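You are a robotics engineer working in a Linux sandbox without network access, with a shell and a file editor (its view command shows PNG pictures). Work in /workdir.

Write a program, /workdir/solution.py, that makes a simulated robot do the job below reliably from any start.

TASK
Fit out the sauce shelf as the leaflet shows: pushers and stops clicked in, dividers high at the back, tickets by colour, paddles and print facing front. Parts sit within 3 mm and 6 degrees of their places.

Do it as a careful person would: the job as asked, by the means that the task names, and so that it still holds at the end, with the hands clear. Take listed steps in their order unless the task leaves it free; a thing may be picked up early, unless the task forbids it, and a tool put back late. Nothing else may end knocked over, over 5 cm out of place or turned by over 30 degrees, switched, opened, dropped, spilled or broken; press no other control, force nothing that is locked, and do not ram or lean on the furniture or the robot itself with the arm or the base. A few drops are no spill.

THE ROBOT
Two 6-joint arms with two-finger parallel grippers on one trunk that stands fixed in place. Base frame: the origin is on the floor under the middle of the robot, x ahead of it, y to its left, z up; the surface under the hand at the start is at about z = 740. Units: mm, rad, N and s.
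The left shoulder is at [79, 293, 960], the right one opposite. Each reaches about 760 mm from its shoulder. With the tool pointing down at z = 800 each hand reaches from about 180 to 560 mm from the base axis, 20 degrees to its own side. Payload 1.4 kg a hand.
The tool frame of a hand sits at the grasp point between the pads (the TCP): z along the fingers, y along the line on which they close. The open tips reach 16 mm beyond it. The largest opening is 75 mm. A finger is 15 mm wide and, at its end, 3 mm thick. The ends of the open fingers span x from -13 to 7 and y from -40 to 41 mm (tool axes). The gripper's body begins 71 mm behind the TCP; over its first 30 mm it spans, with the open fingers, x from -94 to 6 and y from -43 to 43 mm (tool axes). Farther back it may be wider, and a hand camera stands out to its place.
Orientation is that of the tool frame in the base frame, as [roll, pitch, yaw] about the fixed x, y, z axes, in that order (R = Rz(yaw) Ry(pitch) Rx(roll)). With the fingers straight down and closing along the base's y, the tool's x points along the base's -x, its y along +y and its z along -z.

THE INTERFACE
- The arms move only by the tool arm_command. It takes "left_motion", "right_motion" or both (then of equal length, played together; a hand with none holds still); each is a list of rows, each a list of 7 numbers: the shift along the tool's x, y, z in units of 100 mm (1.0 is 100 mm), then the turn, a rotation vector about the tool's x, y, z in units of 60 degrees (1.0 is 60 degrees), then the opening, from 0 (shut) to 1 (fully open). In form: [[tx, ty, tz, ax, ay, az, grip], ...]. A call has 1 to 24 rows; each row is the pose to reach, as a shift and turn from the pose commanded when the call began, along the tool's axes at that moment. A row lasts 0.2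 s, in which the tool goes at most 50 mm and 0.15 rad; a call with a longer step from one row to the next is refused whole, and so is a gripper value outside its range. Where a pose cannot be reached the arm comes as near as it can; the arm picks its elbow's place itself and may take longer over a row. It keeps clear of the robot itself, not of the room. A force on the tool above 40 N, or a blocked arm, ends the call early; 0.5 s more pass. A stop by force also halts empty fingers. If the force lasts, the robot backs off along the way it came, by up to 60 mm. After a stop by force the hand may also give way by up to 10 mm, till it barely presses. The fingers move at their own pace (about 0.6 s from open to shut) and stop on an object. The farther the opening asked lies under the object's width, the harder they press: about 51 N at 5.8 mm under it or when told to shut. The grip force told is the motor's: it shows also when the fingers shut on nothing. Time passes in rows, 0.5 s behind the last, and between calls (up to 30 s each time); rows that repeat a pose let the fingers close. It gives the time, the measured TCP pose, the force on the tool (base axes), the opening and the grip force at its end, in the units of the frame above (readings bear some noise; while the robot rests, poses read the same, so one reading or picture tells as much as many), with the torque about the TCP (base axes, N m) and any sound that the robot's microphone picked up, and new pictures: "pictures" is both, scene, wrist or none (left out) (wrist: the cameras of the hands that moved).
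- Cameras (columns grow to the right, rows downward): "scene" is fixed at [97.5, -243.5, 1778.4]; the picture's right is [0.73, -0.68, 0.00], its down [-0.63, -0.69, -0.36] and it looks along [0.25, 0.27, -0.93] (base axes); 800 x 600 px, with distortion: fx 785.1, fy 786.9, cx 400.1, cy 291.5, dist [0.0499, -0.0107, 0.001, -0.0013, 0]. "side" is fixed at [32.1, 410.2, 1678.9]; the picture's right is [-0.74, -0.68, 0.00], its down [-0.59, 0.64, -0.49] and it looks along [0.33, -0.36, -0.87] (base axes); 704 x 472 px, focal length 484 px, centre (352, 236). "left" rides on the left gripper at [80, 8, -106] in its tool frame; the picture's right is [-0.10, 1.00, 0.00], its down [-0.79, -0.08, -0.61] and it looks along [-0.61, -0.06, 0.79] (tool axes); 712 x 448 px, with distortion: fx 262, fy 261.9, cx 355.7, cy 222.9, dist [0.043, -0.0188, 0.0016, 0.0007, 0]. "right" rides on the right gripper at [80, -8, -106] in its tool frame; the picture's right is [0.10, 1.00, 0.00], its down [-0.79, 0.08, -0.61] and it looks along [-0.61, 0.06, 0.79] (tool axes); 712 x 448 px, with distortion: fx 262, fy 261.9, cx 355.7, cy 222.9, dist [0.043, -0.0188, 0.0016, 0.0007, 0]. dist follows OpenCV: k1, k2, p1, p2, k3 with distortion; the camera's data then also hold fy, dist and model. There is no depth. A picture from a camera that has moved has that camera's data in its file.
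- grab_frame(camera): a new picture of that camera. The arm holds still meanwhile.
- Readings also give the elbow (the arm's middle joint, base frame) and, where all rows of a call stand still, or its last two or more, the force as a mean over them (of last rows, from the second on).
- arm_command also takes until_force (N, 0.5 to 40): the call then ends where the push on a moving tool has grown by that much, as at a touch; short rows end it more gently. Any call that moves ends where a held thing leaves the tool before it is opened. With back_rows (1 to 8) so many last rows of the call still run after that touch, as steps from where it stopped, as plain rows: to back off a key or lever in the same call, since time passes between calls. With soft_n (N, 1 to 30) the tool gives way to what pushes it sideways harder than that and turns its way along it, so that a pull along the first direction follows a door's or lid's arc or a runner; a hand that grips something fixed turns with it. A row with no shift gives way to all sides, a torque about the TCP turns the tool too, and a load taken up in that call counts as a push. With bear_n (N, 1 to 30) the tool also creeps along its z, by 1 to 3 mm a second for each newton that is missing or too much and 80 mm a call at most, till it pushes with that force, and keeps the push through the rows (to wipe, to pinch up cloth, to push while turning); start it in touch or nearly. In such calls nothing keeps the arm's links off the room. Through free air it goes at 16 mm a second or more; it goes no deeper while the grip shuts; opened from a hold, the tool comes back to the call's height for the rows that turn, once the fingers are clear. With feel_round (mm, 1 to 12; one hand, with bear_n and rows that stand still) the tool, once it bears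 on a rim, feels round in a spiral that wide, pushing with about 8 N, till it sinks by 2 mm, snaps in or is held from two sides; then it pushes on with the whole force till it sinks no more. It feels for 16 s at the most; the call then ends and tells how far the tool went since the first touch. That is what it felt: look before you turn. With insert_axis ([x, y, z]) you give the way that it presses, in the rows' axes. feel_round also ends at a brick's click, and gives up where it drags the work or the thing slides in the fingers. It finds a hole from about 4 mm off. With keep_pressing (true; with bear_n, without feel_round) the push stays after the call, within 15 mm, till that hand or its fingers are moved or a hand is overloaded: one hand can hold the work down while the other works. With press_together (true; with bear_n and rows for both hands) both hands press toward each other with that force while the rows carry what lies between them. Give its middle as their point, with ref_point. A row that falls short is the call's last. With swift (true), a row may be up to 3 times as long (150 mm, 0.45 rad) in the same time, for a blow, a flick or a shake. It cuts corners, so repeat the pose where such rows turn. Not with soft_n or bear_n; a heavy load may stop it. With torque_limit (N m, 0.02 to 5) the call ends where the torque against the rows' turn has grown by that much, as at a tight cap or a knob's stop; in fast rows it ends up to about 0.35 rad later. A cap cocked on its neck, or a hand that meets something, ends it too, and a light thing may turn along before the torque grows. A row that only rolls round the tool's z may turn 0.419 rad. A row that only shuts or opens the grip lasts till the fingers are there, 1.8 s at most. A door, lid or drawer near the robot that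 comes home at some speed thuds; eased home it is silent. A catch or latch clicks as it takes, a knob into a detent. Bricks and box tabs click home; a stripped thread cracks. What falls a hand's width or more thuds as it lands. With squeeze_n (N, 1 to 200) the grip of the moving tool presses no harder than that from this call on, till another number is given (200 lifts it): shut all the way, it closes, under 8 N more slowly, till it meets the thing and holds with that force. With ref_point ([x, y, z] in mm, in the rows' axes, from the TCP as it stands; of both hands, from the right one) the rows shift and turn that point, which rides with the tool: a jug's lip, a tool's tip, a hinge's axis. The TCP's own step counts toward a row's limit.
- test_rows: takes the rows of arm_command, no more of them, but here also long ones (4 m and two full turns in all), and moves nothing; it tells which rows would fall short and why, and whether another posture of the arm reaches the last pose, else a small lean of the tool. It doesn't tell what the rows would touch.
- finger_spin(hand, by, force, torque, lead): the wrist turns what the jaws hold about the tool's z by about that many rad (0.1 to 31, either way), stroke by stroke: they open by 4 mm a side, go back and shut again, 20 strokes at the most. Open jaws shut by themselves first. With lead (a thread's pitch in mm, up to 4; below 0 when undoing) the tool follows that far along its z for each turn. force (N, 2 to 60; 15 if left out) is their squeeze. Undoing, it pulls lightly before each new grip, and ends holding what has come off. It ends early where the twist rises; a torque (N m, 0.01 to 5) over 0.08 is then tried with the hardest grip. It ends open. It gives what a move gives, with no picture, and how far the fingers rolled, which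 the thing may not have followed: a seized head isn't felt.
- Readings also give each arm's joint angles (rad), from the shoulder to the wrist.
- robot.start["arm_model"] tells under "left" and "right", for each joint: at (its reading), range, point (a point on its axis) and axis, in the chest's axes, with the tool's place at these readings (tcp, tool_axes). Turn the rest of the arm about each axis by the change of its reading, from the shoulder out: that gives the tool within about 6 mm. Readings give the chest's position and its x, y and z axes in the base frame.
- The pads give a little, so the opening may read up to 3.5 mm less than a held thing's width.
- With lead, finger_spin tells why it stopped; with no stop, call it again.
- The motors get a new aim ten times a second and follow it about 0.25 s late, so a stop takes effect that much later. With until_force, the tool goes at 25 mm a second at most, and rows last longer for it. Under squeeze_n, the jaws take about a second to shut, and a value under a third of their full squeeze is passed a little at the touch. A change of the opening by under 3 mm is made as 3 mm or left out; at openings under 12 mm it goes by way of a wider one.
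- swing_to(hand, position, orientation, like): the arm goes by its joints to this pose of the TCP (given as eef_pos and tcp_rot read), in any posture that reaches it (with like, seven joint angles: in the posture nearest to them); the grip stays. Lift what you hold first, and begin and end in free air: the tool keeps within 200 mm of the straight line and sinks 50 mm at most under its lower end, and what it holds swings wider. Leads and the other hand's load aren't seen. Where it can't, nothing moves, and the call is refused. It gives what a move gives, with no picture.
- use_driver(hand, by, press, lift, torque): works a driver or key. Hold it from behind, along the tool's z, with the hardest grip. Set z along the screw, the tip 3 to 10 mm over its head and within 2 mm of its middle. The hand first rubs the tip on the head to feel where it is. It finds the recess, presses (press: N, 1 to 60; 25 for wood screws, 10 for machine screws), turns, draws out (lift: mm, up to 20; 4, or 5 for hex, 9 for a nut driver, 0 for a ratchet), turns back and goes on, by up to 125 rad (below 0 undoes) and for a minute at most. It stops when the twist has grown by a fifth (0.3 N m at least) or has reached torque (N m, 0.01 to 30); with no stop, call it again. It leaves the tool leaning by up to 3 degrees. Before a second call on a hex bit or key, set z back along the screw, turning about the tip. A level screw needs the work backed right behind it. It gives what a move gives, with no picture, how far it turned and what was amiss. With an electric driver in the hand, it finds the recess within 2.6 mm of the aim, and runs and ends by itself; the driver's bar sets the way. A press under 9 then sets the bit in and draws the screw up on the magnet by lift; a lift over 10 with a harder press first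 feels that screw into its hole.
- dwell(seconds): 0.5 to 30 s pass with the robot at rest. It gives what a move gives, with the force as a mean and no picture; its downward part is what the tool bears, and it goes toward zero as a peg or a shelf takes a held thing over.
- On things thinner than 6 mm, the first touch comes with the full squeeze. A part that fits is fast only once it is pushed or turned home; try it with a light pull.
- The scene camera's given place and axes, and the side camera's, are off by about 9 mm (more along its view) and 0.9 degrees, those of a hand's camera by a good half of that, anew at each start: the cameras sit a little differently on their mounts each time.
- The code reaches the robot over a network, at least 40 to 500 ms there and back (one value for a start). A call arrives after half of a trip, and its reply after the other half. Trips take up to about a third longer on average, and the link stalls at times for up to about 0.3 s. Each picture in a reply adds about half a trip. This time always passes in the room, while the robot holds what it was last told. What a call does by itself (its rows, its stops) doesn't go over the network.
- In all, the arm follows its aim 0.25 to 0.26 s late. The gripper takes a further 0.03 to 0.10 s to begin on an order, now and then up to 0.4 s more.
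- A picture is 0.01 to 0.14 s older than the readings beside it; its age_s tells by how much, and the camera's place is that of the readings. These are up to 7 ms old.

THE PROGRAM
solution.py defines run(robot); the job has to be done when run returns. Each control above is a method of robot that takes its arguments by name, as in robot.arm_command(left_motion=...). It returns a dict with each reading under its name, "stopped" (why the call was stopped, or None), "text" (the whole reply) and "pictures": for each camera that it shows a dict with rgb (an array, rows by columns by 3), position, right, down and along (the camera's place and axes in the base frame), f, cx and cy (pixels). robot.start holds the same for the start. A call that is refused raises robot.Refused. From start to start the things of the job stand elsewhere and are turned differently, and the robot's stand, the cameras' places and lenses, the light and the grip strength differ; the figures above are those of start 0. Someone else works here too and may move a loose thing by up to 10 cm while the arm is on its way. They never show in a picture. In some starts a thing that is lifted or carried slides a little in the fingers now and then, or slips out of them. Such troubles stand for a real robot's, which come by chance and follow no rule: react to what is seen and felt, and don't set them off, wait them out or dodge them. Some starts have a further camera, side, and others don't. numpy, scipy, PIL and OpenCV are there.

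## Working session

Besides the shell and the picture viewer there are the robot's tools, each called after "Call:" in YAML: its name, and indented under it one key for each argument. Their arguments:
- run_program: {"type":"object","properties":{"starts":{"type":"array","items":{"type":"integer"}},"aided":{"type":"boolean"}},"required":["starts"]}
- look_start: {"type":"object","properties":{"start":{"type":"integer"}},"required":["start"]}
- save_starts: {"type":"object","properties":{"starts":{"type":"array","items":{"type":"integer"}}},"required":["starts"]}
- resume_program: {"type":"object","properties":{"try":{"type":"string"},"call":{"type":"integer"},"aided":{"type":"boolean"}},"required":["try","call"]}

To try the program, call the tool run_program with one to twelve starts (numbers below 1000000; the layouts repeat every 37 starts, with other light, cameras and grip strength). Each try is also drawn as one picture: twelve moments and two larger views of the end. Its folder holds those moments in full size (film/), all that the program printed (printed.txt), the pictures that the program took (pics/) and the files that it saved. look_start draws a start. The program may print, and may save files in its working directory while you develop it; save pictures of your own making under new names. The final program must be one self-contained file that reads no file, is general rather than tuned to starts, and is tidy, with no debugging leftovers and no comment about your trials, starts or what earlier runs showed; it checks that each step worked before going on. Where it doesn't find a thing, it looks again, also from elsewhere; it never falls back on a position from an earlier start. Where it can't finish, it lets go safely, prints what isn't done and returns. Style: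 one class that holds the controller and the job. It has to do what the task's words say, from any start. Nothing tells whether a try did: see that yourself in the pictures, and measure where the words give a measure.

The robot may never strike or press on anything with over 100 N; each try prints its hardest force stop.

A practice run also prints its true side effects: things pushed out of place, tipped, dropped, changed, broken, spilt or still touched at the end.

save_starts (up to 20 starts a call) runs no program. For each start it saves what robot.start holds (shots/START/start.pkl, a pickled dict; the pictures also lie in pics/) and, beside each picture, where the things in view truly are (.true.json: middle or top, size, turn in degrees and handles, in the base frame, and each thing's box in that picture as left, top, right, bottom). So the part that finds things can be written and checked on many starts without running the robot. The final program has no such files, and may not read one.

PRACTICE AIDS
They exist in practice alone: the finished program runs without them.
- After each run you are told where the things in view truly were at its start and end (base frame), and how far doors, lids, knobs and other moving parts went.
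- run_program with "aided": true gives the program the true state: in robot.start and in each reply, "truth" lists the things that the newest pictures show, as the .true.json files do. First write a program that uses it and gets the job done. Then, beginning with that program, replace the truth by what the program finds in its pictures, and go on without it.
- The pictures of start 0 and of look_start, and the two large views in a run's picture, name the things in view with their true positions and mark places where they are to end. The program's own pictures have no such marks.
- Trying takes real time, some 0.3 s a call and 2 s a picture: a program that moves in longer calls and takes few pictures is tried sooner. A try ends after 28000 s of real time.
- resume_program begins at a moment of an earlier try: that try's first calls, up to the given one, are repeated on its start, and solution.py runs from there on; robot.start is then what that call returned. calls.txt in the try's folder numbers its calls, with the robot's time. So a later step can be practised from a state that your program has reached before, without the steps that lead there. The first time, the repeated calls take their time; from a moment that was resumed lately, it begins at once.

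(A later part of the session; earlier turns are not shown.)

```bash
cd /workdir && cat src/b_shapes.py; cat dev/x8.py dev/x4.py dev/x1.py dev/build.py
```

```text
# ---------------------------------------------------------------- shapes

TABLE_Z = 740.
COLOURS = dict(table=(80, 110, 95), white=(225, 220, 205), wood=(205, 165, 105), clear=(200, 200, 215),
               black=(40, 42, 50), steel=(150, 155, 170), slot=(70, 60, 45), blue=(30, 60, 140),
               red=(200, 45, 45), green=(50, 150, 60), yellow=(215, 185, 30), shade=(120, 90, 60),
               label=(215, 215, 230), room=(190, 190, 190))
LANES = dict(yellow=-88, green=0, red=88)
DIVIDER_ROWS = (-132, -44, 44, 132)
PRINT = dict(ticket=([-2.5], range(-16, 17), range(27, 33)), header=([-5], range(-64, 65, 4), range(95, 106, 2)))
SHELF_REACH, SHELF_TRAVEL = 395., (-100., 36.)
MOST_MOVES, MOST_MISHAPS, MOST_REPEATS = 100, 16, 3
FULL_GAP, GRASP_PLAY, RELEASE_PLAY = 75., 13., 8.


def solid(corners, colour, radius=0., spacing=2.5):
    """A convex body: its bounding planes, and points along its edges, which may be rounded."""
    corners = np.array(corners, float)
    hull = ConvexHull(corners)
    planes = np.unique(hull.equations.round(6), axis=0)
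    touches = np.abs(corners @ planes[:, :3].T + planes[:, 3]) < 1e-3
    edges = []
    for a, b in itertools.combinations(range(len(corners)), 2):
        faces, along = planes[touches[a] & touches[b], :3], corners[b] - corners[a]
        length = norm(along) - 2 * max(radius, .7)
        if len(faces) == 2 and length > 0:
            count = int(length / spacing) + 1
            points = corners[a] + along / 2 + np.outer((np.arange(count) + .5) / count - .5, unit(along) * length)
            edges.append(np.c_[points, np.tile([*unit(along), *faces.ravel(), radius], (count, 1))])
    return Record(corners=corners, planes=planes, edges=edges, colour=np.array(COLOURS[colour], float),
                  volume=hull.volume, centre=corners.mean(0), size=norm(corners - corners.mean(0), axis=1).max(),
                  finish=(colour, radius, spacing))


def box(xs, ys, zs, colour, radius=0., spacing=2.5):
    return solid(list(itertools.product(xs, ys, zs)), colour, radius, spacing)


def span(middle, width):
    return middle - width / 2, middle + width / 2


def shape(traced, untraced=(), by_hue=False):
    """Joins solids to a shape. The edges of the traced ones are sought in pictures, by hue alone if told so."""
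    edges = [(number, edge) for number, body in enumerate(traced) for edge in body.edges]
    table = np.vstack([np.c_[edge, np.tile([number, line], (len(edge), 1))]
                       for line, (number, edge) in enumerate(edges)])
    solids = [*traced, *untraced]
    middle = np.average([body.centre for body in solids], 0, [body.volume for body in solids])
    return Record(solids=solids, traced=traced, untraced=untraced, middle=middle, by_hue=by_hue, held=None, loose=None,
                  corners=np.vstack([body.corners for body in solids]), points=table[:, :3], along=table[:, 3:6],
                  faces=table[:, 6:12].reshape(-1, 2, 3), radius=table[:, 12:13], owner=table[:, 13].astype(int),
                  line=table[:, 14].astype(int))


def joined(form, addition, T):
    """A shape with another one added to it at the pose T."""
    traced, untraced = ([solid(carry(T, body.corners), *body.finish) for body in bodies]
                        for bodies in (addition.traced, addition.untraced))
    return shape([*form.traced, *traced], [*form.untraced, *untraced])


def shelf_shape():
    """Like every part's frame, the shelf's has x toward the back, y to the left and its origin at the foot."""
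    solids = [box((-115, 115), (-150, 150), (1.5, 10), "white", .7, 5),
              box((-115, -70), (-150, 150), (6, 22), "white", 0, 4),
              box((78, 115), (-150, 150), (6, 22), "white", 0, 4)]
    slots = [(x, y, 20.8, 5.8) for x in (-93, 93) for y in DIVIDER_ROWS] + [(101, y, 10.8, 10.8) for y in (-88, 88)]
    studs = []
    for colour, y in LANES.items():
        solids.append(box((-70, 78), span(y, 40.2), (10, 14), colour, 1.1, 4))
        studs.append(box(span(48, 14), span(y, 14), (12, 24), "steel", 1.5))
        slots += [(-79, y, 5.8, 60.8), (-106, y, 5.8, 56.8)]
    return shape(solids + [box(span(x, a), span(y, b), (22, 22.02), "slot") for x, y, a, b in slots], studs)


def rack_shape(length, width):
    sides = span(0, length), span(0, width)
    return shape([box(*sides, (11.8, 12), "wood", 0, 4)], [box(*sides, (0, 11.8), "shade")])


def pusher_shape():
    coil = [(-1 + 12 * np.cos(a), y, 29 + 12 * np.sin(a)) for a in np.arange(10) * np.pi / 5 for y in (-11, 11)]
    return shape([box((-22, -17), (-26, 26), (0, 58), "black", 2, 1.5),
                  box((-19, 17), (-17, 17), (0, 16), "black", .3, 1.5),
                  box((-19, 12), (12, 17), (13, 44), "black", 2, 1.5),
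                  box((-19, 12), (-17, -12), (13, 44), "black", 2, 1.5)], [solid(coil, "steel")])


def post(x, y, length, width, height, colour, radius):
    """An upright with a bevelled foot."""
    return solid([(a, b, z) for z, bevel in ((0, 3), (1.5, 0), (height, 0))
                  for a in span(x, length - bevel) for b in span(y, width - bevel)], colour, radius, 1.5)


def stop_shape():
    return shape([post(0, 0, 5, 60, 52, "clear", .8)])


def ticket_shape(colour):
    """In the hand, its top lies in the shade of the fingers, and its price box is traced instead."""
    form = shape([post(0, 0, 5, 56, 36, colour, .8)], by_hue=True)
    price = box((-2.55, -2.5), span(0, 26.9), (14.4, 23.6), "label", 0, 1.2)
    top = box(span(0, 5), span(0, 56), (26, 36), colour)
    form.held = shape([post(0, 0, 5, 56, 28, colour, .8), price], [top], by_hue=True)
    return form


def divider_shape():
    profile = ((-104, 11), (104, 11), (104, 68), (53, 68), (-104, 40))
    return shape([solid([(x, y, z) for x, z in profile for y in (-2.5, 2.5)], "clear", 1)]
                 + [post(x, 0, 20, 5, 13, "clear", .7) for x in (-93, 93)])


def header_shape():
    """Lying in its own shade on the table, it is best told by its hue."""
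    form = shape([box((-5, 5), (-100, 100), (79, 120), "blue", 2)]
                 + [post(0, y, 10, 10, 85, "blue", 1.2) for y in (-88, 88)])
    form.loose = shape(form.solids, by_hue=True)
    return form


@functools.lru_cache(maxsize=None)
def hand_shape(gap, sense):
    """The gripper in its tool frame: two fingers, each with a root and a toothed bar, and the body."""
    sections = ((14.5, -9.2, 0, 2.8), (-8, -27.6, .7, 5.8), (-49.5, -60.2, 2, 21.9))     # z, back, inner, outer
    fingers = [solid([(x, side * (gap / 2 + y), z) for z, back, *ys in piece for x in (back, 6.5) for y in ys],
                     "black", 0, 1.5) for side in (-1, 1) for piece in (sections[:2], sections[1:])]
    rest = [box((-94, 6), (-43, 43), (-200, -71), "black")]
    for side, xs in ((sense, (-25, -10)), (-sense, (-78, -63))):
        rest += [box((-78, 0), side * np.add(gap / 2, (2, 25)), (-72, -49), "black"),
                 box(xs, side * np.add(gap / 2, (-42, 2)), (-72, -56), "black")]
    return shape(fingers, rest)


def ahead_of_robot(points):
    """How far points stay ahead of the robot's mounting plate and, above it, of the arms' bases."""
    return (points[:, 0] - np.interp(points[:, 2], (860, 875), (160, 140))).min()


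def stances(form, step):
    """The poses in which a shape lies firmly on the plane z = 0, turned in steps of so many degrees."""
    poses = []
    for plane in np.unique(ConvexHull(form.corners).equations.round(6), axis=0):
        T = pose(pitch=np.degrees(np.arcsin(plane[0])), roll=np.degrees(np.arctan2(-plane[1], -plane[2])))
        corners = carry(T, form.corners - form.middle)
        height = -corners[:, 2].min()
        if -ConvexHull(corners[corners[:, 2] < .01 - height, :2]).equations[:, 2].max() > .3 * height:
            poses += [pose(z=height, yaw=yaw) @ T @ pose(*-form.middle) for yaw in range(0, 360, step)]
    return poses


def filling(form, count, random):
    """Random points inside a shape."""
    points = random.uniform(form.corners.min(0), form.corners.max(0), (6 * count, 3))
    return np.array([point for point in points if distance(form.solids, point[None]) < 0][:count])


def contours(form, ways, count):
    """A shape's outline as seen along each of the ways: points round its middle, and their outward directions."""
    found = []
    for way in ways:
        eye, outward = form.middle - 260 * way, np.cross(form.along, way)
        outward *= np.sign((outward * form.faces.sum(1)).sum(1, keepdims=True))
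        free = np.isinf(cast([(form, np.eye(4), .1)], eye, form.points + .4 * unit(outward) - eye)[0])
        length = np.cumsum(free * norm(outward, axis=1))
        some = np.searchsorted(length, (np.arange(count) + .5) / count * length[-1])
        found.append([form.points[some] - form.middle, unit(outward[some])])
    return np.array(found)


def entry(body, eye, rays, grow=0.):
    """Where the rays (eye + t * ray) enter a solid: t, or infinity for those that miss it."""
    room = -(body.planes[:, :3] @ eye + body.planes[:, 3] - grow)
    rate = rays @ body.planes[:, :3].T + 1e-12
    t = room / rate
    near, far = np.where(rate < 0, t, 0).max(1), np.where(rate > 0, t, np.inf).min(1)
    return np.where((near < far) & (far > 0), near, np.inf)


def cast(placed, eye, rays):
    """Depth and colour along rays through (shape, pose, growth) triples; the table lies behind them."""
    depth, colour = np.full(len(rays), np.inf), np.tile(np.array(COLOURS["table"], float), (len(rays), 1))
    for form, T, grow in placed:
        start, local = carry(inv(T), eye), rays @ T[:3, :3]
        heading = unit(local)
        for body in form.solids:
            to = body.centre - start
            near = np.flatnonzero(to @ to - (heading @ to) ** 2 < (body.size + 2 * abs(grow)) ** 2)
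            if len(near):
                t = entry(body, start, local[near], grow)
                first = t < depth[near]
                depth[near[first]], colour[near[first]] = t[first], body.colour
    return depth, colour


def distance(solids, points):
    """About how far the nearest of the points lies outside the solids."""
    return min((points @ body.planes[:, :3].T + body.planes[:, 3]).max(1).min() for body in solids)


def separation(solids, form, T):
    """About how far a shape at the pose T is from the solids."""
    return min(distance(solids, carry(T, np.vstack([form.points[::2], form.corners]))),
               distance(form.solids, carry(inv(T), np.vstack([body.corners for body in solids]))))


def tightness(room):
    """The cost of working with so little room."""
    return (6 / min(room, 6)) ** 2 - 1 if room > .5 else np.inf


# ---------------------------------------------------------------- pictures

RAYS = np.dstack([*np.mgrid[-170:171, -110:111] / 130, np.ones((341, 221))])


def project(view, points):
    """Pixels of points that are given in the camera's frame."""
    xy = points[..., :2] / np.maximum(points[..., 2:], 1e-3)
    r2 = np.minimum((xy ** 2).sum(-1, keepdims=True), 3.2)
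    k1, k2, p1, p2 = view.dist[:4]
    bent = xy * (1 + k1 * r2 + k2 * r2 ** 2 + 2 * np.clip(xy, -2, 2) @ [[p2], [p1]]) + r2 * [p2, p1]
    return np.clip(bent * view.focal + view.centre, -9999, 9999)


def in_frame(view, pixels):
    return ((pixels > 4) & (pixels < np.array(view.image.shape[1::-1]) - 5)).all(-1)


def sample(image, pixels):
    return cv2.remap(image, pixels.astype(np.float32), None, cv2.INTER_LINEAR, borderMode=cv2.BORDER_REPLICATE)


def along_rays(grid, points):
    """What a grid with an entry for each of the RAYS has toward points in the camera's frame."""
    return sample(grid, 130 * points[..., 1::-1] / np.maximum(points[..., 2:], 1) + (110, 170))


def trace(view, rim, T):
    """An outline's pixels and outward normals, and how a step of its pose moves it along them."""
    pixels = project(view, carry(T, rim.points))
    slope = np.stack([project(view, carry(T, rim.points + .01 * e)) - pixels for e in np.eye(3)], 2) / .01
    normals = unit(np.einsum("nij,nj->ni", slope, rim.along)) @ [[0, 1], [-1, 0]]
    normals *= np.sign(np.einsum("ni,nij,nj->n", normals, slope, rim.outward))[:, None]
    rate = np.einsum("ni,nij->nj", normals, slope)
    grain = np.maximum(1, norm(rate, axis=1, keepdims=True) / 3)        # very near edges count in coarser pixels
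    return pixels, normals * grain, np.c_[rate, np.cross(rim.points, rate)] / grain


def seek_edges(view, rim, pixels, normals, reach):
    """Offset and strength of the expected change of colour along each normal."""
    steps = np.arange(-reach - 1.5, reach + 1.51, .5)
    lines = pixels[:, None] + normals[:, None] * steps[:, None]
    aside = (normals @ [[0, 1], [-1, 0]])[:, None]
    profile = np.einsum("nsc,nc->ns", sum(sample(view.image, lines + k * aside) for k in (-1, 0, 1)) / 3, rim.contrast)
    fall, steps = (profile[:, :-4] - profile[:, 4:]) / 2, steps[3:-3]
    fall[rim.faint] = np.maximum(fall, -.6 * fall)[rim.faint]
    peaks = np.where((fall[:, 1:-1] >= fall[:, :-2]) & (fall[:, 1:-1] > fall[:, 2:]), fall[:, 1:-1], 0).clip(0)
    rows, best = np.arange(len(pixels)), (np.sqrt(peaks) * np.exp(-.5 * (steps / reach) ** 2)).argmax(1)
    a, b, c = (fall[rows, best + k] for k in range(3))
    return steps[best] + np.clip((a - c) / np.minimum(a - 2 * b + c, -1e-6), -1, 1) / 4, peaks[rows, best]


def tone(colour):
    """Colours on a scale on which hue counts more than brightness."""
    colour = np.log(colour + 25, dtype=np.float32)
    return colour - .65 * colour.mean(-1, keepdims=True)


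def likeness(ground, model, mask):
    """The correlation of a masked model with a picture at every shift."""
    mask = mask / mask.sum()
    model = model - np.tensordot(mask, model, 2)

    def mean(image, weights):
        return cv2.matchTemplate(np.ascontiguousarray(image), weights, cv2.TM_CCORR)

    variance = mean((ground ** 2).sum(2), mask) - sum(mean(ground[..., c], mask) ** 2 for c in range(3))
    power = np.tensordot(mask, model ** 2, 2).sum()
    return mean(ground, model * mask[..., None]) / np.sqrt((variance.clip(0) + .15 * power) * power)


def distinct(matches, thing, shift, turn):
    """Drops each (score, pose) that lies within shift and turn of a better one."""
    kept = []
    for score, T in matches:
        if all(norm(carry(T - U, thing.shape.middle)) > shift or norm(pose_step(inv(U) @ T)[3:]) > turn
               for _, U in kept):
            kept.append((score, T))
        if len(kept) == 8:
            break
    return kept


# ---------------------------------------------------------------- how the parts are held and seated

def grasps(*holds):
    """Tool poses in a part's frame, all round each hold: (place of the pads, axis they close along, width, cost)."""
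    across = dict(x=pose(yaw=90), y=pose(), z=pose(roll=90))
    return [Record(T=pose(*place) @ across[axis] @ tool_pose(0, 0, 0, turn, pitch) @ pose(3, 0, -3),
                   width=width, cost=cost, by_tips=False)
            for place, axis, width, cost in holds for turn in (0, 180) for pitch in np.arange(-180, 180, 7.5)]


def nips(facing, *holds):
    """Tool poses that come at a plate's faces and take its edges by the fingertips: (place, spin, width) each."""
    return [Record(T=pose(*place, facing + side, 90) @ pose(yaw=spin + turn, z=-abs(tilt) / 8)
                   @ pose(pitch=tilt) @ pose(1.4, 0, -14.5), width=width, cost=abs(tilt) / 10, by_tips=True)
            for place, spin, width in holds for side in (0, 180) for turn in (0, 180) for tilt in range(-36, 37, 12)]


KINDS = dict(
    pusher=Record(depth=10, clicks=True, feet=[(0, -15, 0), (0, 15, 0)], wiggle=.7, nips=[],
                  grasps=grasps(((4, 0, 36), "y", 34, 0), ((-19.5, 0, 48), "y", 52, 1), ((-20, 0, 29), "y", 52, 6),
                                *(((-5, y, 33), "x", 34, 6) for y in (-12, 12)),
                                *(((0, y, 22), "z", 44, 7) for y in (-13, 13)),
                                *(((-19.5, y, 29), "z", 58, 6) for y in (-18, 18)))),
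    stop=Record(depth=12, clicks=True, feet=[(0, -30, 0), (0, 30, 0)], wiggle=.7,
                grasps=grasps(((0, 0, 42), "y", 60, 0)),
                nips=nips(0, ((0, 0, 12), 0, 60), *(((0, y, 26), 90, 52) for y in (-16, 0, 16)))),
    ticket=Record(depth=12, clicks=False, feet=[(0, -28, 0), (0, 28, 0)], wiggle=.7,
                  grasps=grasps(((-2, 0, 33), "y", 56, 0)),
                  nips=nips(0, ((0, 0, 7), 0, 56), *(((0, y, 18), 90, 36) for y in (-14, 0, 14)))),
    divider=Record(depth=11, clicks=False, feet=[(-93, 0, 0), (93, 0, 0)], wiggle=1.1,
                   grasps=grasps(((10, 0, 50), "y", 5, 0), ((38, 0, 57), "y", 5, .3), ((-35, 0, 42), "y", 5, .6),
                                 ((15, 0, 56), "y", 5, 1)),
                   nips=nips(90, *(((x, 0, (low + high) / 2), 90, high - low) for x, low, high in (
                       (-93, 0, 43.2), (-70, 11, 47.3), (-45, 11, 51.8), (10, 11, 61.6), (68, 11, 68))))),
    header=Record(depth=12, clicks=False, feet=[(0, -88, 0), (0, 88, 0)], wiggle=1.1,
                  grasps=grasps(*(((0, y, 108), "x", 10, abs(y) / 50) for y in range(-75, 76, 25))),
                  nips=nips(0, *(((0, y, 99.5), 90, 41) for y in (-50, 0, 50)))))


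def in_seat(part):
    """The covariance of the pose of a part in its seat, where it may stand high or lean about its feet."""
    hinge = np.r_[0, 0, 0, unit(np.array(KINDS[part.name].feet[1]))]
    return spread(.4, .4, 1.5, .8, .8, .4) + np.outer(hinge, hinge) * np.radians(3) ** 2


def main(F):
    global MOST_MISHAPS
    MOST_MISHAPS = 10
    def drop(s, arm):
        ShelfFitter.lift(s, arm)
        part = arm.load; part.drops = getattr(part, "drops", 0) + 1
        if part.drops > 2: return
        rng = s.rng
        spot = (rng.uniform(-95, 80), rng.uniform(-180, -125)) if part.drops == 1 else (rng.uniform(-80, 85), rng.uniform(-130, 100))
        here = s.where(arm.hand)
        s.travel(arm, s.raised(arm, pose(*(carry(s.shelf.T, (*spot, 0)) - carry(s.where(part), part.shape.middle))[:2]) @ here, 95))
        s.open_to(arm, arm.grasp.width + 14); s.open_to(arm, 0)
        raise RuntimeError("dropped on purpose")
    Dev.lift = drop
    F.take_stock()
    F.rng = np.random.default_rng(int(abs(F.left.errors[0, 3]) * 1e7))
    F.steps = F.steps[:3]
    Dev.slide_shelf = lambda s, shift: ShelfFitter.slide_shelf(s, shift) if s.undone() and s.mishaps < 10 else setattr(s, 'drawn', 0)
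    F.work()

def hook(F):
    def drop(s, arm):
        s.lifts = getattr(s, "lifts", []) + [arm.load.name]
        if getattr(arm.load, "dropped", False) or s.lifts.count(arm.load.name) != s.when.get(arm.load.name, 1): return ShelfFitter.lift(s, arm)
        arm.load.dropped = True
        s.glide(arm, pose(z=22) @ s.where(arm.hand), 6)
        s.glide(arm, pose(*s.random.choice([-1, 1], 2) * s.random.uniform(4, 9, 2), s.random.uniform(10, 30)) @ s.where(arm.hand))
        pivot = pose(*s.where(arm.hand)[:3, 3]); a = s.random.choice([-1, 1]) * s.random.uniform(6, 14)
        s.glide(arm, pivot @ (pose(pitch=a) if arm.grasp.width > 20 else pose(roll=a / 2)) @ inv(pivot) @ s.where(arm.hand))
        s.open_to(arm, arm.grasp.width + 14); s.glide(arm, pose(z=30) @ s.where(arm.hand)); s.open_to(arm, 0)
        raise RuntimeError("dropped on purpose")
    Dev.lift = drop
def main(F):
    hook(F)
    if not RESUME:
        F.take_stock()
        rng = F.random = np.random.default_rng(int(abs(F.left.errors[0, 3]) * 1e7))
        F.when = dict(divider=rng.integers(1, 5), stop=rng.integers(1, 4), ticket=rng.integers(1, 4), pusher=rng.integers(1, 4))
        steps = dict(s=F.steps[3 + rng.integers(3)], d=F.steps[6 + rng.integers(4)], t=F.steps[10 + rng.integers(3)], h=F.steps[13])
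        
        F.steps = [steps[k] for k in WHICH] if WHICH.islower() else [st for st in F.steps if st.parts[0].name[0].upper() in WHICH]
    F.work()

def main(F): F.work()
"""build.py [final | tail.py ...] -> solution.py ; always writes tmp/sol.py (importable, with DEV lines)"""
import sys,glob,re
body=''.join(open(f).read() for f in sorted(glob.glob('/workdir/src/[a-z]_*.py')))
open('/workdir/tmp/sol.py','w').write(body)
if sys.argv[1:]==['final']:
    open('/workdir/solution.py','w').write(''.join(l for l in body.splitlines(True) if '# DEV' not in l))
elif sys.argv[1:]:
    open('/workdir/solution.py','w').write(body+''.join(open(f).read() if f.endswith('.py') else f+'\n' for f in ['/workdir/dev/wrap.py']+sys.argv[1:]))
```

```bash
cd /workdir && ls tmp/keep; for s in 7410 7411 7412 7404 7432; do echo == $s; grep -n "sit right" tmp/keep/064_start$s/log.txt; done; n=$(grep -n "sit right" tmp/keep/064_start7410/log.txt | head -1 | cut -d: -f1); sed -n "$((n-75)),$((n+30))p" tmp/keep/064_start7410/log.txt | grep -v "settle\|fit rack\|fit small\|sits pusher\|sits stop\|sits divider\|fit pusher\|fit stop\|fit divider" | cut -c1-220
```

```text
064_start7404
064_start7410
064_start7411
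064_start7412
064_start7426
064_start7432
065_start7404
065_start7406
065_start7408
065_start7421
065_start7426
065_start7432
== 7410
816:[701] MISHAP a ticket doesn't sit right
== 7411
804:[723] MISHAP a ticket doesn't sit right
== 7412
913:[799] MISHAP a ticket doesn't sit right
== 7404
871:[821] MISHAP a ticket doesn't sit right
== 7432
722:[630] MISHAP a ticket doesn't sit right
[661]   fit shelf0 OK  sh 0.88 n 1265 blur 0.8 chi 10 [-0.74  0.74 -0.18  0.06 -0.1   0.18]
[667]   fit shelf0 BAD sh 0.34 n 1004 blur 6.5 chi 20 [-0.97  0.83  0.64  0.31  0.21 -0.08]
[667]   fit shelf0 OK  sh 0.88 n 1020 blur 17.9 chi 5 [-1.71  1.41 -1.75  0.38  0.31 -0.11]
[667] SLID shelf0 [-1.71  1.41 -1.75  0.38  0.31 -0.11] 
[667] slide 2.54 8.26 [ 2.57  1.39 -0.01  0.01  0.   -0.11] [ 1.18 -0.16  2.02]
[670]   fit shelf0 OK  sh 0.88 n 1032 blur 6.7 chi 27 [-1.13  0.02 -1.34  0.34  0.24  0.06]
[670] slide 9.21 8.97 [ 9.23  0.88 -0.11  0.07  0.02  0.04] [ 1.03 -0.54  4.28]
[673]   fit shelf0 OK  sh 0.87 n 1057 blur 6.1 chi 4 [-0.85 -0.52 -0.44  0.14  0.14  0.21]
[673] slide 20.52 9.06 [20.52 -0.32 -0.12  0.08  0.04  0.28] [ 0.79 -1.54  5.38]
[676]   fit shelf0 OK  sh 0.88 n 1072 blur 6.2 chi 0 [-0.67 -0.15 -0.03  0.02  0.03 -0.04]
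[676] slide 32.43 9.08 [32.41 -0.82 -0.12  0.08  0.04  0.25] [ 0.66 -2.03  5.88]
[679]   fit shelf0 OK  sh 0.89 n 1063 blur 6.2 chi 1 [-0.65  0.6   0.13  0.04 -0.03 -0.05]
[679] slide 44.59 9.06 [44.59 -0.54 -0.13  0.09  0.04  0.22] [ 0.66 -2.72  4.62]
[682]   fit shelf0 OK  sh 0.88 n 1037 blur 6.3 chi 1 [-0.62  0.26 -0.22  0.11  0.06 -0.18]
[682] slide 58.96 8.74 [58.95 -0.81 -0.13  0.1   0.04  0.06] [ 0.61 -3.24  3.6 ]
[685]   fit shelf0 OK  sh 0.88 n 1058 blur 6.2 chi 0 [-0.74  0.43 -0.07  0.05  0.   -0.14]
[685] slide 72.67 8.51 [72.68 -0.74 -0.14  0.1   0.04 -0.06] [ 0.64 -3.33  3.58]
[688]   fit shelf0 OK  sh 0.89 n 1046 blur 6.3 chi 1 [-0.81  0.33  0.27  0.03 -0.02 -0.04]
[688] slide 83.16 8.71 [83.17 -0.62 -0.13  0.1   0.04 -0.09] [ 0.71 -3.25  2.81]
[691]   fit shelf0 OK  sh 0.90 n 1048 blur 6.3 chi 0 [-0.74  0.57 -0.16 -0.04  0.   -0.06]
[691] slide 93.06 8.40 [93.07 -0.21 -0.15  0.1   0.04 -0.17] [ 0.74 -3.06  3.13]
[693] MARK 14
[697]   fit shelf0 OK  sh 0.82 n 1885 blur 0.8 chi 12 [ 1.8  -0.79 -0.1  -0.05  0.02 -0.27]
[697]   fit ticket0 OK  sh 0.87 n 60 blur 2.6 chi 2 [ 0.02 -0.22 -0.18  0.59 -0.25  0.48]
[697]   fit ticket1 OK  sh 1.00 n 55 blur 2.2 chi 5 [-0.03 -0.2   0.32  0.66  4.54  0.55]
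[697]   fit ticket2 OK  sh 0.92 n 48 blur 2.0 chi 2 [-0.22 -0.12  0.09  0.36 -0.05  0.41]
[697]   fit header0 OK  sh 0.88 n 178 blur 2.0 chi 1 [-0.13 -0.28  0.12  0.07 -0.75  0.12]
[701]   fit shelf0 OK  sh 0.83 n 1881 blur 0.3 chi 7 [ 0.09 -0.26  0.19 -0.18  0.03 -0.05]
[701]   fit ticket0 OK  sh 0.94 n 48 blur 0.4 chi 2 [-0.14  0.09  0.24 -0.37 -0.09 -0.32]
[701]   fit ticket1 OK  sh 1.00 n 56 blur 0.5 chi 5 [ 0.1  -0.13 -0.24 -0.34  0.06 -0.56]
[701]   fit ticket2 OK  sh 1.00 n 59 blur 0.5 chi 4 [ 0.11  0.24  0.14 -0.15 -0.23 -0.5 ]
[701]   fit header0 OK  sh 0.92 n 183 blur 0.4 chi 1 [ 0.11 -0.12 -0.22 -0.01  0.26  0.15]
[701] sits ticket0 [-0.16 -0.11 -0.01] [ 0.2  -0.34  0.16]
[701] sits ticket1 [ 1.03 -0.38 -0.06] [0.3  4.55 0.03]
[701] sits ticket2 [-0.17  0.05  0.07] [ 0.22 -0.29 -0.06]
[701] sits header0 [-0.77 -0.42 -0.16] [ 0.08 -0.5   0.24]
[701] MISHAP a ticket doesn't sit right
[707] MARK 13
[707] sits ticket1 [ 1.03 -0.38 -0.06] [0.3  4.55 0.03]
[707] move ticket1 right cost 42.45 [-6.21  0.   32.45] [ 0.79  0.   -0.61] to [-106.    0.   10.] [1. 0. 0.] True
[711]   fit shelf0 OK  sh 0.89 n 1347 blur 1.8 chi 5 [-1.27  1.47 -0.22  0.07  0.11  0.17]
[711]   fit ticket1 OK  sh 1.00 n 69 blur 0.6 chi 2 [ 0.08 -0.06 -0.29 -0.42  0.15 -0.06]
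[716]   fit shelf0 OK  sh 0.86 n 866 blur 1.3 chi 4 [ 0.16  0.14  0.03 -0.14 -0.05 -0.02]
[716]   fit ticket1 BAD sh 0.68 n 66 blur 0.4 chi 1 [ 0.14  0.08  0.05 -0.07 -0.09 -0.03]
[716]   fit ticket1 OK  sh 0.86 n 66 blur 6.1 chi 1 [ 0.06  0.02  0.18 -0.37  4.95 -0.06]
[716] SLID ticket1 [ 0.06  0.02  0.18 -0.37  4.93 -0.06] 
[716] grasp ticket [-1.2  -0.58 -0.35 -0.77  5.18  0.01]
[718] wiggle 8 [ 0.79  1.46 -0.8   0.81  1.45  0.13] [0. 0. 0. 0.] [1.9, 2.6, 7.3] None
[720]   fit shelf0 OK  sh 0.95 n 688 blur 1.0 chi 16 [-1.34  1.79 -1.07  0.02  0.22  0.12]
[720]   fit ticket1 OK  sh 1.00 n 67 blur 3.2 chi 0 [-0.64  0.01  0.05 -0.09  0.5   0.01]
[720] in [ 0.4  -0.16 -0.13  0.46 -0.16  0.31] [ 0.44  1.11 -0.06]
[725]   fit shelf0 OK  sh 0.79 n 1201 blur 1.0 chi 20 [-0.63 -1.98 -1.77 -0.49  0.19 -0.09]
[725]   fit ticket1 OK  sh 1.00 n 70 blur 3.0 chi 1 [ 0.01 -0.36 -0.18 -0.   -1.54  0.02]
[725] sits ticket1 [-0.33 -0.31 -0.18] [ 0.   -1.53  0.02]
[725] MARK 14
```

```bash
cd /workdir && cat dev/wrap.py dev/show.py dev/resume.py; cat src/c_filter.py
```

```text
# ======================================================= dev wrapper
import pickle, time, traceback, os
np.set_printoptions(precision=2, suppress=True, linewidth=200)
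def deg(v): return np.r_[v[:3], np.degrees(v[3:])]
class Spy:
    def __init__(s, robot): s.robot = robot; s.start = robot.start; s.Refused = robot.Refused; s.n = 0; s.last = robot.start; s.rt = 0
    def __getattr__(s, k):
        def call(**kw):
            s.n += 1; t = time.time(); s.last = getattr(s.robot, k)(**kw); s.rt += time.time() - t; return s.last
        return call
class Dev(ShelfFitter):
    log = []; lines = []; marks = []
    def say(s, *a): s.lines.append('[%d] ' % s.robot.n + ' '.join(('%.2f' % x if isinstance(x, float) else str(x)) for x in a))
    def label(s, t): return t.name + str([f is t for f in s.frames if f.name == t.name].index(True))
    def state(s):
        d = {k: v for k, v in s.__dict__.items() if k != 'robot'}; d['reading'] = {k: v for k, v in s.reading.items() if k != 'pictures'}
        forms = [f.shape for f in s.frames]
        for f in s.frames: f.shape = None
        whole, s.shelf.whole = s.shelf.whole, None
        b = pickle.dumps(d); s.shelf.whole = whole
        for f, x in zip(s.frames, forms): f.shape = x
        return b
    def snap(s, camera):
        v = super().snap(camera); v.n = s.robot.n; p = s.robot.last['pictures'][camera.name]
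        import zlib
        s.log.append(('snap', v.n, camera.name, {k: x for k, x in p.items() if k != 'rgb'}, zlib.compress(s.state(), 1))); return v
    def note(s, kind, *a):
        if kind == 'fit':
            view, thing, T, cov, fit, blur = a; found = fit.share >= .7
            s.say('  fit', s.label(thing), 'OK ' if found else 'BAD', 'sh %.2f n %d blur %.1f chi %.0f' % (fit.share, fit.count, blur, fit.step @ inv(cov) @ fit.step), deg(fit.step))
            if fit.count: s.log.append(('fit', view.n, s.label(thing), T @ step_pose(fit.step), fit.rim.points.astype(np.float32), fit.good, found))
        elif kind == 'try': a[3] > .55 and s.say('   try', s.label(a[0]), a[1][:3, 3], a[1][2, :3], float(a[2]), float(a[3]))
        elif kind == 'mark':
            s.say('MARK', *a); s.marks.append((s.robot.n, a, s.state()))
        else: s.say(kind, *a)
def restore(F, b):
    forms = [f.shape for f in F.frames]; F.__dict__.update(pickle.loads(b))
    for f, x in zip(F.frames, forms): f.shape = x; f.whole = None
    F.record(F.steps[0], F.steps[0].fitted)
RESUME = None
def run(robot):
    t0 = time.time(); spy = Spy(robot)
    if RESUME:
        import base64, zlib
        start, n, b = pickle.loads(zlib.decompress(base64.b64decode(RESUME))); now = spy.start; spy.start = start
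        F = Dev(spy); restore(F, b); spy.n = n
    else: F = Dev(spy)
    try: main(F)
    except Exception: F.say(traceback.format_exc()); print(traceback.format_exc()[-1500:])
    print('calls', spy.n, 'robot t', F.reading['t'], 'real %.0f in calls %.0f' % (time.time() - t0, spy.rt))
    st = dict(spy.start); st['pictures'] = {c: {k: x for k, x in p.items() if k != 'rgb'} for c, p in st['pictures'].items()}
    pickle.dump(dict(start=st, log=F.log, marks=F.marks), open('log.pkl', 'wb')); open('log.txt', 'w').write('\n'.join(F.lines) + '\n')
import sys; sys.path[:0]=['/workdir/tmp','/workdir/dev']
from sol import *
np.set_printoptions(precision=2,suppress=True,linewidth=200)
def overlay(view,items,s=2,crop=None,label=''):
    """items: (T camera-frame, rim, good)"""
    im=cv2.resize(view.image[:,:,::-1],None,fx=s,fy=s,interpolation=cv2.INTER_CUBIC).clip(0,255).astype(np.uint8); U=[]
    for T,rim,good in items:
        uv=project(view,carry(T,rim.points)); U.append(uv)
        for k,u in enumerate((uv+.5)*s-.5): cv2.circle(im,(int(u[0]*8),int(u[1]*8)),7,(255,255,0) if good is None else (0,255,0) if good[k] else (255,0,255),-1,cv2.LINE_AA,3)
    if crop:
        c=(U[0].min(0)+U[0].max(0))/2*s; im=cv2.getRectSubPix(im,crop,(int(c[0])+.5,int(c[1])+.5))
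    if view.camera.name in('left','right'): im=im[::-1,::-1].copy()
    cv2.putText(im,label,(3,14),0,.5,(0,0,0),3); cv2.putText(im,label,(3,14),0,.5,(0,255,255),1)
    return im
def sheet(ims,cols,name='/workdir/tmp/a.png'):
    h=max(i.shape[0] for i in ims); w=max(i.shape[1] for i in ims)
    ims=[np.pad(i,((0,h-i.shape[0]),(0,w-i.shape[1]),(0,0))) for i in ims]; ims+= [ims[0]*0]*(-len(ims)%cols)
    cv2.imwrite(name,np.vstack([np.hstack(ims[i:i+cols]) for i in range(0,len(ims),cols)]))
def pusher_T(t):
    T=pose(yaw=t['yaw']+90,pitch=-90 if t['tilt'] else 0); return pose(*t['centre'])@T@pose(2.5,0,-29)
def deg(v): return np.r_[v[:3],np.degrees(v[3:])]
import pickle,glob,zlib,os
class Run:
    def __init__(s,name):
        s.dir=(sorted(glob.glob(f'/workdir/tmp/keep/{name}*'))+sorted(glob.glob(f'/workdir/runs/{name}*')))[0]; d=pickle.load(open(s.dir+'/log.pkl','rb')); s.start=d['start']; s.log=d['log']; s.marks=d['marks']
        s.snaps={e[1]:e for e in s.log if e[0]=='snap'}
        files=[f for f in sorted(glob.glob(s.dir+'/pics/*.png'),key=lambda f:int(os.path.basename(f).split('_')[0])) if not os.path.basename(f).startswith('000')]
        s.files=dict(zip(s.snaps,files[-len(s.snaps):]))
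    def fitter(s,b):
        F=ShelfFitter(Record(start=s.start)); forms=[f.shape for f in F.frames]; F.__dict__.update(pickle.loads(b))
        for f,x in zip(F.frames,forms): f.shape=x; f.whole=None
        F.record(F.steps[0], F.steps[0].fitted)
        for a in F.arms: a.hand.shape=hand_shape(F.reading[a.side+'_finger_gap'],a.sense)
        F.label=lambda t:t.name; F.notes=[]; F.note=lambda *a:F.notes.append(a); return F
    def at(s,n):
        e=s.snaps[n]; F=s.fitter(zlib.decompress(e[4])); cam=[f for f in F.frames if f.name==e[2]][0]
        return F,F.view_of(cam,dict(e[3],rgb=cv2.imread(s.files[n])[:,:,::-1]))
    def show(s,n,scale=1,crop=None,first=None):
        F,v=s.at(n); fits=[e for e in s.log if e[0]=='fit' and e[1]==n]; fits=list({e[2]:e for e in fits}.values())
        if first: fits.sort(key=lambda e:not e[2].startswith(first))
        return overlay(v,[(e[3],Record(points=e[4]),e[5]) for e in fits],scale,crop if fits else None,'%d '%n+' '.join('%s:%.2f'%(e[2],e[5].mean()) for e in fits))
if __name__=='__main__':
    R=Run(sys.argv[1]); mode=sys.argv[2]; ns=[min(R.snaps,key=lambda n:abs(n-int(a))) for a in sys.argv[3:]]
    if mode=='full': sheet([R.show(n) for n in ns],2)
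    elif mode=='big': sheet([R.show(n,2) for n in ns],1)
    else: sheet([R.show(n,2.5,(470,400),mode) for n in ns],3)
"""resume.py RUN CALL -> tmp/resume.py"""
import sys,pickle,glob,zlib,base64
d=pickle.load(open(sorted(glob.glob(f'/workdir/runs/{sys.argv[1]}*'))[0]+'/log.pkl','rb'))
if len(sys.argv)<3: print([(m[0],*m[1]) for m in d['marks']]); sys.exit()
m=[m for m in d['marks'] if m[0]==int(sys.argv[2])][-1]
open('/workdir/tmp/resume.py','w').write('RESUME = %r\n'%base64.b64encode(zlib.compress(pickle.dumps((d['start'],m[0],m[2])))))

class ShelfFitter:
    """The controller and the job."""

    def __init__(self, robot):
        self.robot, self.reading = robot, robot.start
        self.cov = np.zeros((0, 0))
        self.frames, self.drawn, self.inspected, self.mishaps = [], 0., False, 0
        self.table, self.step, self.move = np.zeros((1, 3)), None, None
        self.random = np.random.default_rng(0)
        self.left, self.right = self.arms = [self.new_arm("left", 1), self.new_arm("right", -1)]
        self.cameras = {name: self.new_frame(name, T=self.camera_pose(picture), cov=spread(10, 10, 15, 1, 1, 1))
                        for name, picture in robot.start["pictures"].items() if name in ("scene", "side")}
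        self.shelf = self.new_frame("shelf", shelf_shape())
        self.small_rack = self.new_frame("rack", rack_shape(156.8, 184.8))
        self.long_rack = self.new_frame("rack", rack_shape(230.4, 210.4))
        self.pushers = [self.new_frame("pusher", pusher_shape()) for _ in LANES]
        self.stops = [self.new_part("stop", stop_shape(), self.small_rack, pose(x, 48)) for x in (-60, 0, 60)]
        self.tickets = [self.new_part("ticket", ticket_shape(colour), self.small_rack, pose(x, -48))
                        for x, colour in ((0, "red"), (60, "green"), (-60, "yellow"))]
        self.dividers = [self.new_part("divider", divider_shape(), self.long_rack, pose(0, y, 1))
                         for y in (-84, -42, 0, 42)]
        self.header = self.new_part("header", header_shape(), self.long_rack, pose(0, 88, yaw=90))
        self.holders = [self.shelf, self.small_rack, self.long_rack]
        self.parts = [*self.pushers, *self.stops, *self.dividers, *self.tickets, self.header]
        lanes = LANES["red"], LANES["green"], LANES["yellow"]
        self.steps = [Record(parts=parts, goal=goal, fitted=None, faulty=False, repeats=0) for parts, goal in (
            *((self.pushers, pose(48, y, 14)) for y in lanes),
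            *((self.stops, pose(-79, y, 10)) for y in lanes),
            *((self.dividers, pose(0, y, 11)) for y in DIVIDER_ROWS),
            *(([ticket], pose(-106, y, 10)) for ticket, y in zip(self.tickets, lanes)),
            ([self.header], pose(101, 0, 10)))]

    # ------------------------------------------------------------ the filter

    def new_states(self, cov):
        first = len(self.cov)
        self.cov = np.pad(self.cov, (0, len(cov)))
        self.cov[first:, first:] = cov
        return slice(first, len(self.cov))

    def new_frame(self, name, form=None, parent=None, T=None, cov=np.zeros((6, 6))):
        """Something with an uncertain pose T in its parent's frame; T is None until it has been found."""
        self.frames.append(Record(states=self.new_states(cov), name=name, shape=form, whole=None, parent=parent, T=T,
                                  last=None, arm=None, doubted=False, clicked=False, shunned=[]))
        return self.frames[-1]

    def new_part(self, name, form, rack, T):
        return self.new_frame(name, form, rack, T, spread(.4, .4, .2, 1, 1, .5))

    def new_arm(self, side, sense):
        """An arm's joints are each off by an offset, a flex under load, some play and a rest that drifts."""
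        arm = Record(side=side, sense=sense, load=None, calibrated=False, gap=FULL_GAP,
                     chain=arm_chain(self.reading["arm_model"][side], self.reading["chest position"]),
                     errors=np.zeros((4, 6)), bias=np.zeros(6), drift=np.array([1.2, 1.2, 1.2, 2.5, 2.5, 3]) / 1000)
        arm.errors[1:3] = np.array([[1, 1, 1, 12, 12, 12], [2, .5, .5, 1, 2, 2]]) / 1000
        deviations = np.r_[20, 20, 20, 60, 60, 60, .5, .5, .5, 6, 6, 6, 1, 1, 1, 2, 2, 2, arm.drift * 1000] / 1000
        arm.states = self.new_states(np.diag(deviations ** 2))
        arm.q = arm.aim = joint_angles(arm.chain, self.read_pose(arm))
        arm.base = self.new_frame("base", T=pose(*arm.chain.origin), cov=spread(4, 4, 6, .6, .6, .1))
        arm.hand = self.new_frame("hand", hand_shape(arm.gap, sense), arm.base, np.eye(4))
        arm.hand.arm = arm
        mount = inv(self.read_pose(arm)) @ self.camera_pose(self.reading["pictures"][side])
        arm.camera = self.new_frame(side, None, arm.hand, mount, spread(4, 4, 6, .5, .5, .5))
        arm.housing = box(*mount[:3, 3:] + [(-18, 22), (-22, 22), (-25, 15)], "black")
        return arm

    def read_pose(self, arm):
        roll, pitch, yaw = np.degrees(self.reading[arm.side + "_tcp_rot"])
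        return pose(*self.reading[arm.side + "_eef_pos"], yaw, pitch, roll)

    @staticmethod
    def camera_pose(picture):
        T = pose(*picture["position"])
        T[:3, :3] = Rotation.from_matrix(np.transpose([picture[k] for k in ("right", "down", "along")])).as_matrix()
        return T

    @staticmethod
    def causes(arm, q, lead):
        """What each of a joint's four errors is multiplied by, at q with the aim ahead of it by lead."""
        torque = forward(arm.chain, q)[2] - STIFFNESS * lead
        return np.array([np.ones(6), torque, np.clip(torque / STIFFNESS / FRICTION, -1, 1), np.ones(6)])

    def linearise(self, frame):
        """A frame's pose in the room, and the step that an error of each state would give it."""
        if frame is None:
            return np.eye(4), np.zeros((6, len(self.cov)))
        T, slope = self.linearise(frame.parent)
        if frame.arm:
            arm = frame.arm
            causes = self.causes(arm, arm.q, arm.aim - arm.bias - arm.q)
            tool, twists, _ = forward(arm.chain, arm.q + (causes * arm.errors).sum(0))
            T = T @ pose(*-arm.chain.origin)
            slope[:, arm.states] = np.tile(adjoint(T) @ twists, 4) * causes.ravel()
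            T = T @ tool
        T = T @ frame.T
        slope[:, frame.states] = adjoint(T)
        return T, slope

    def relation(self, frame, other):
        """A frame's pose in another's, and its slope by the states, as steps in the frame itself."""
        (T, slope), (U, other_slope) = self.linearise(frame), self.linearise(other)
        return inv(U) @ T, adjoint(inv(T)) @ (slope - other_slope)

    def where(self, frame, other=None):
        if other is None and not frame.arm:
            return self.where(frame.parent) @ frame.T if frame.parent else frame.T
        return self.relation(frame, other)[0]

    def correct(self, slope, weight, pull, noise):
        """Takes in a measured step, given by its information matrix and vector and by further noise."""
        gain = self.cov @ slope.T @ inv(np.eye(6) + weight @ (slope @ self.cov @ slope.T + noise))
        change = gain @ pull
        self.cov -= gain @ weight @ slope @ self.cov
        self.cov = (self.cov + self.cov.T) / 2
        for arm in self.arms:
            arm.errors += change[arm.states].reshape(4, 6)
        for frame in self.frames:
            if frame.T is not None:
                frame.T = frame.T @ step_pose(change[frame.states])

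    def loosen(self, frame, cov):
        self.cov[frame.states, frame.states] += cov

    def put(self, frame, parent, T, cov=np.zeros((6, 6))):
        """Forgets what was known of a frame and sets it anew."""
        frame.parent, frame.T = parent, T
        self.cov[frame.states] = self.cov[:, frame.states] = 0
        self.loosen(frame, cov)

    def hand_to(self, frame, parent, cov):
        """From now on the frame rides on another parent."""
        frame.T, slope = self.relation(frame, parent)
        frame.parent = parent
        change = np.eye(len(self.cov))
        change[frame.states] = slope
        self.cov = change @ self.cov @ change.T
        self.loosen(frame, cov)

    def take_reading(self, reading):
        self.reading = reading
        for arm in self.arms:
            if arm.load and "snap" in str(reading.get("heard")):
                arm.load.clicked = True
            q = joint_angles(arm.chain, self.read_pose(arm))
            keep = np.exp(-np.abs(q - arm.q) / .3 - norm(q - arm.q) / 1.5 - .01)
            rest = np.arange(arm.states.stop - 6, arm.states.stop)
            self.cov[rest] *= keep[:, None]
            self.cov[:, rest] *= keep
            self.cov[rest, rest] += (1 - keep ** 2) * arm.drift ** 2
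            arm.errors[3] *= keep
            arm.q = q

    def known(self, frame):
        return frame is None or frame.T is not None and self.known(frame.parent)

    def held(self, thing):
        return any(arm.load is thing for arm in self.arms)

    def fitted(self):
        return [step.fitted for step in self.steps if step.fitted]

    def things(self):
        return [frame for frame in self.frames if frame.shape and not frame.arm and self.known(frame)]
```

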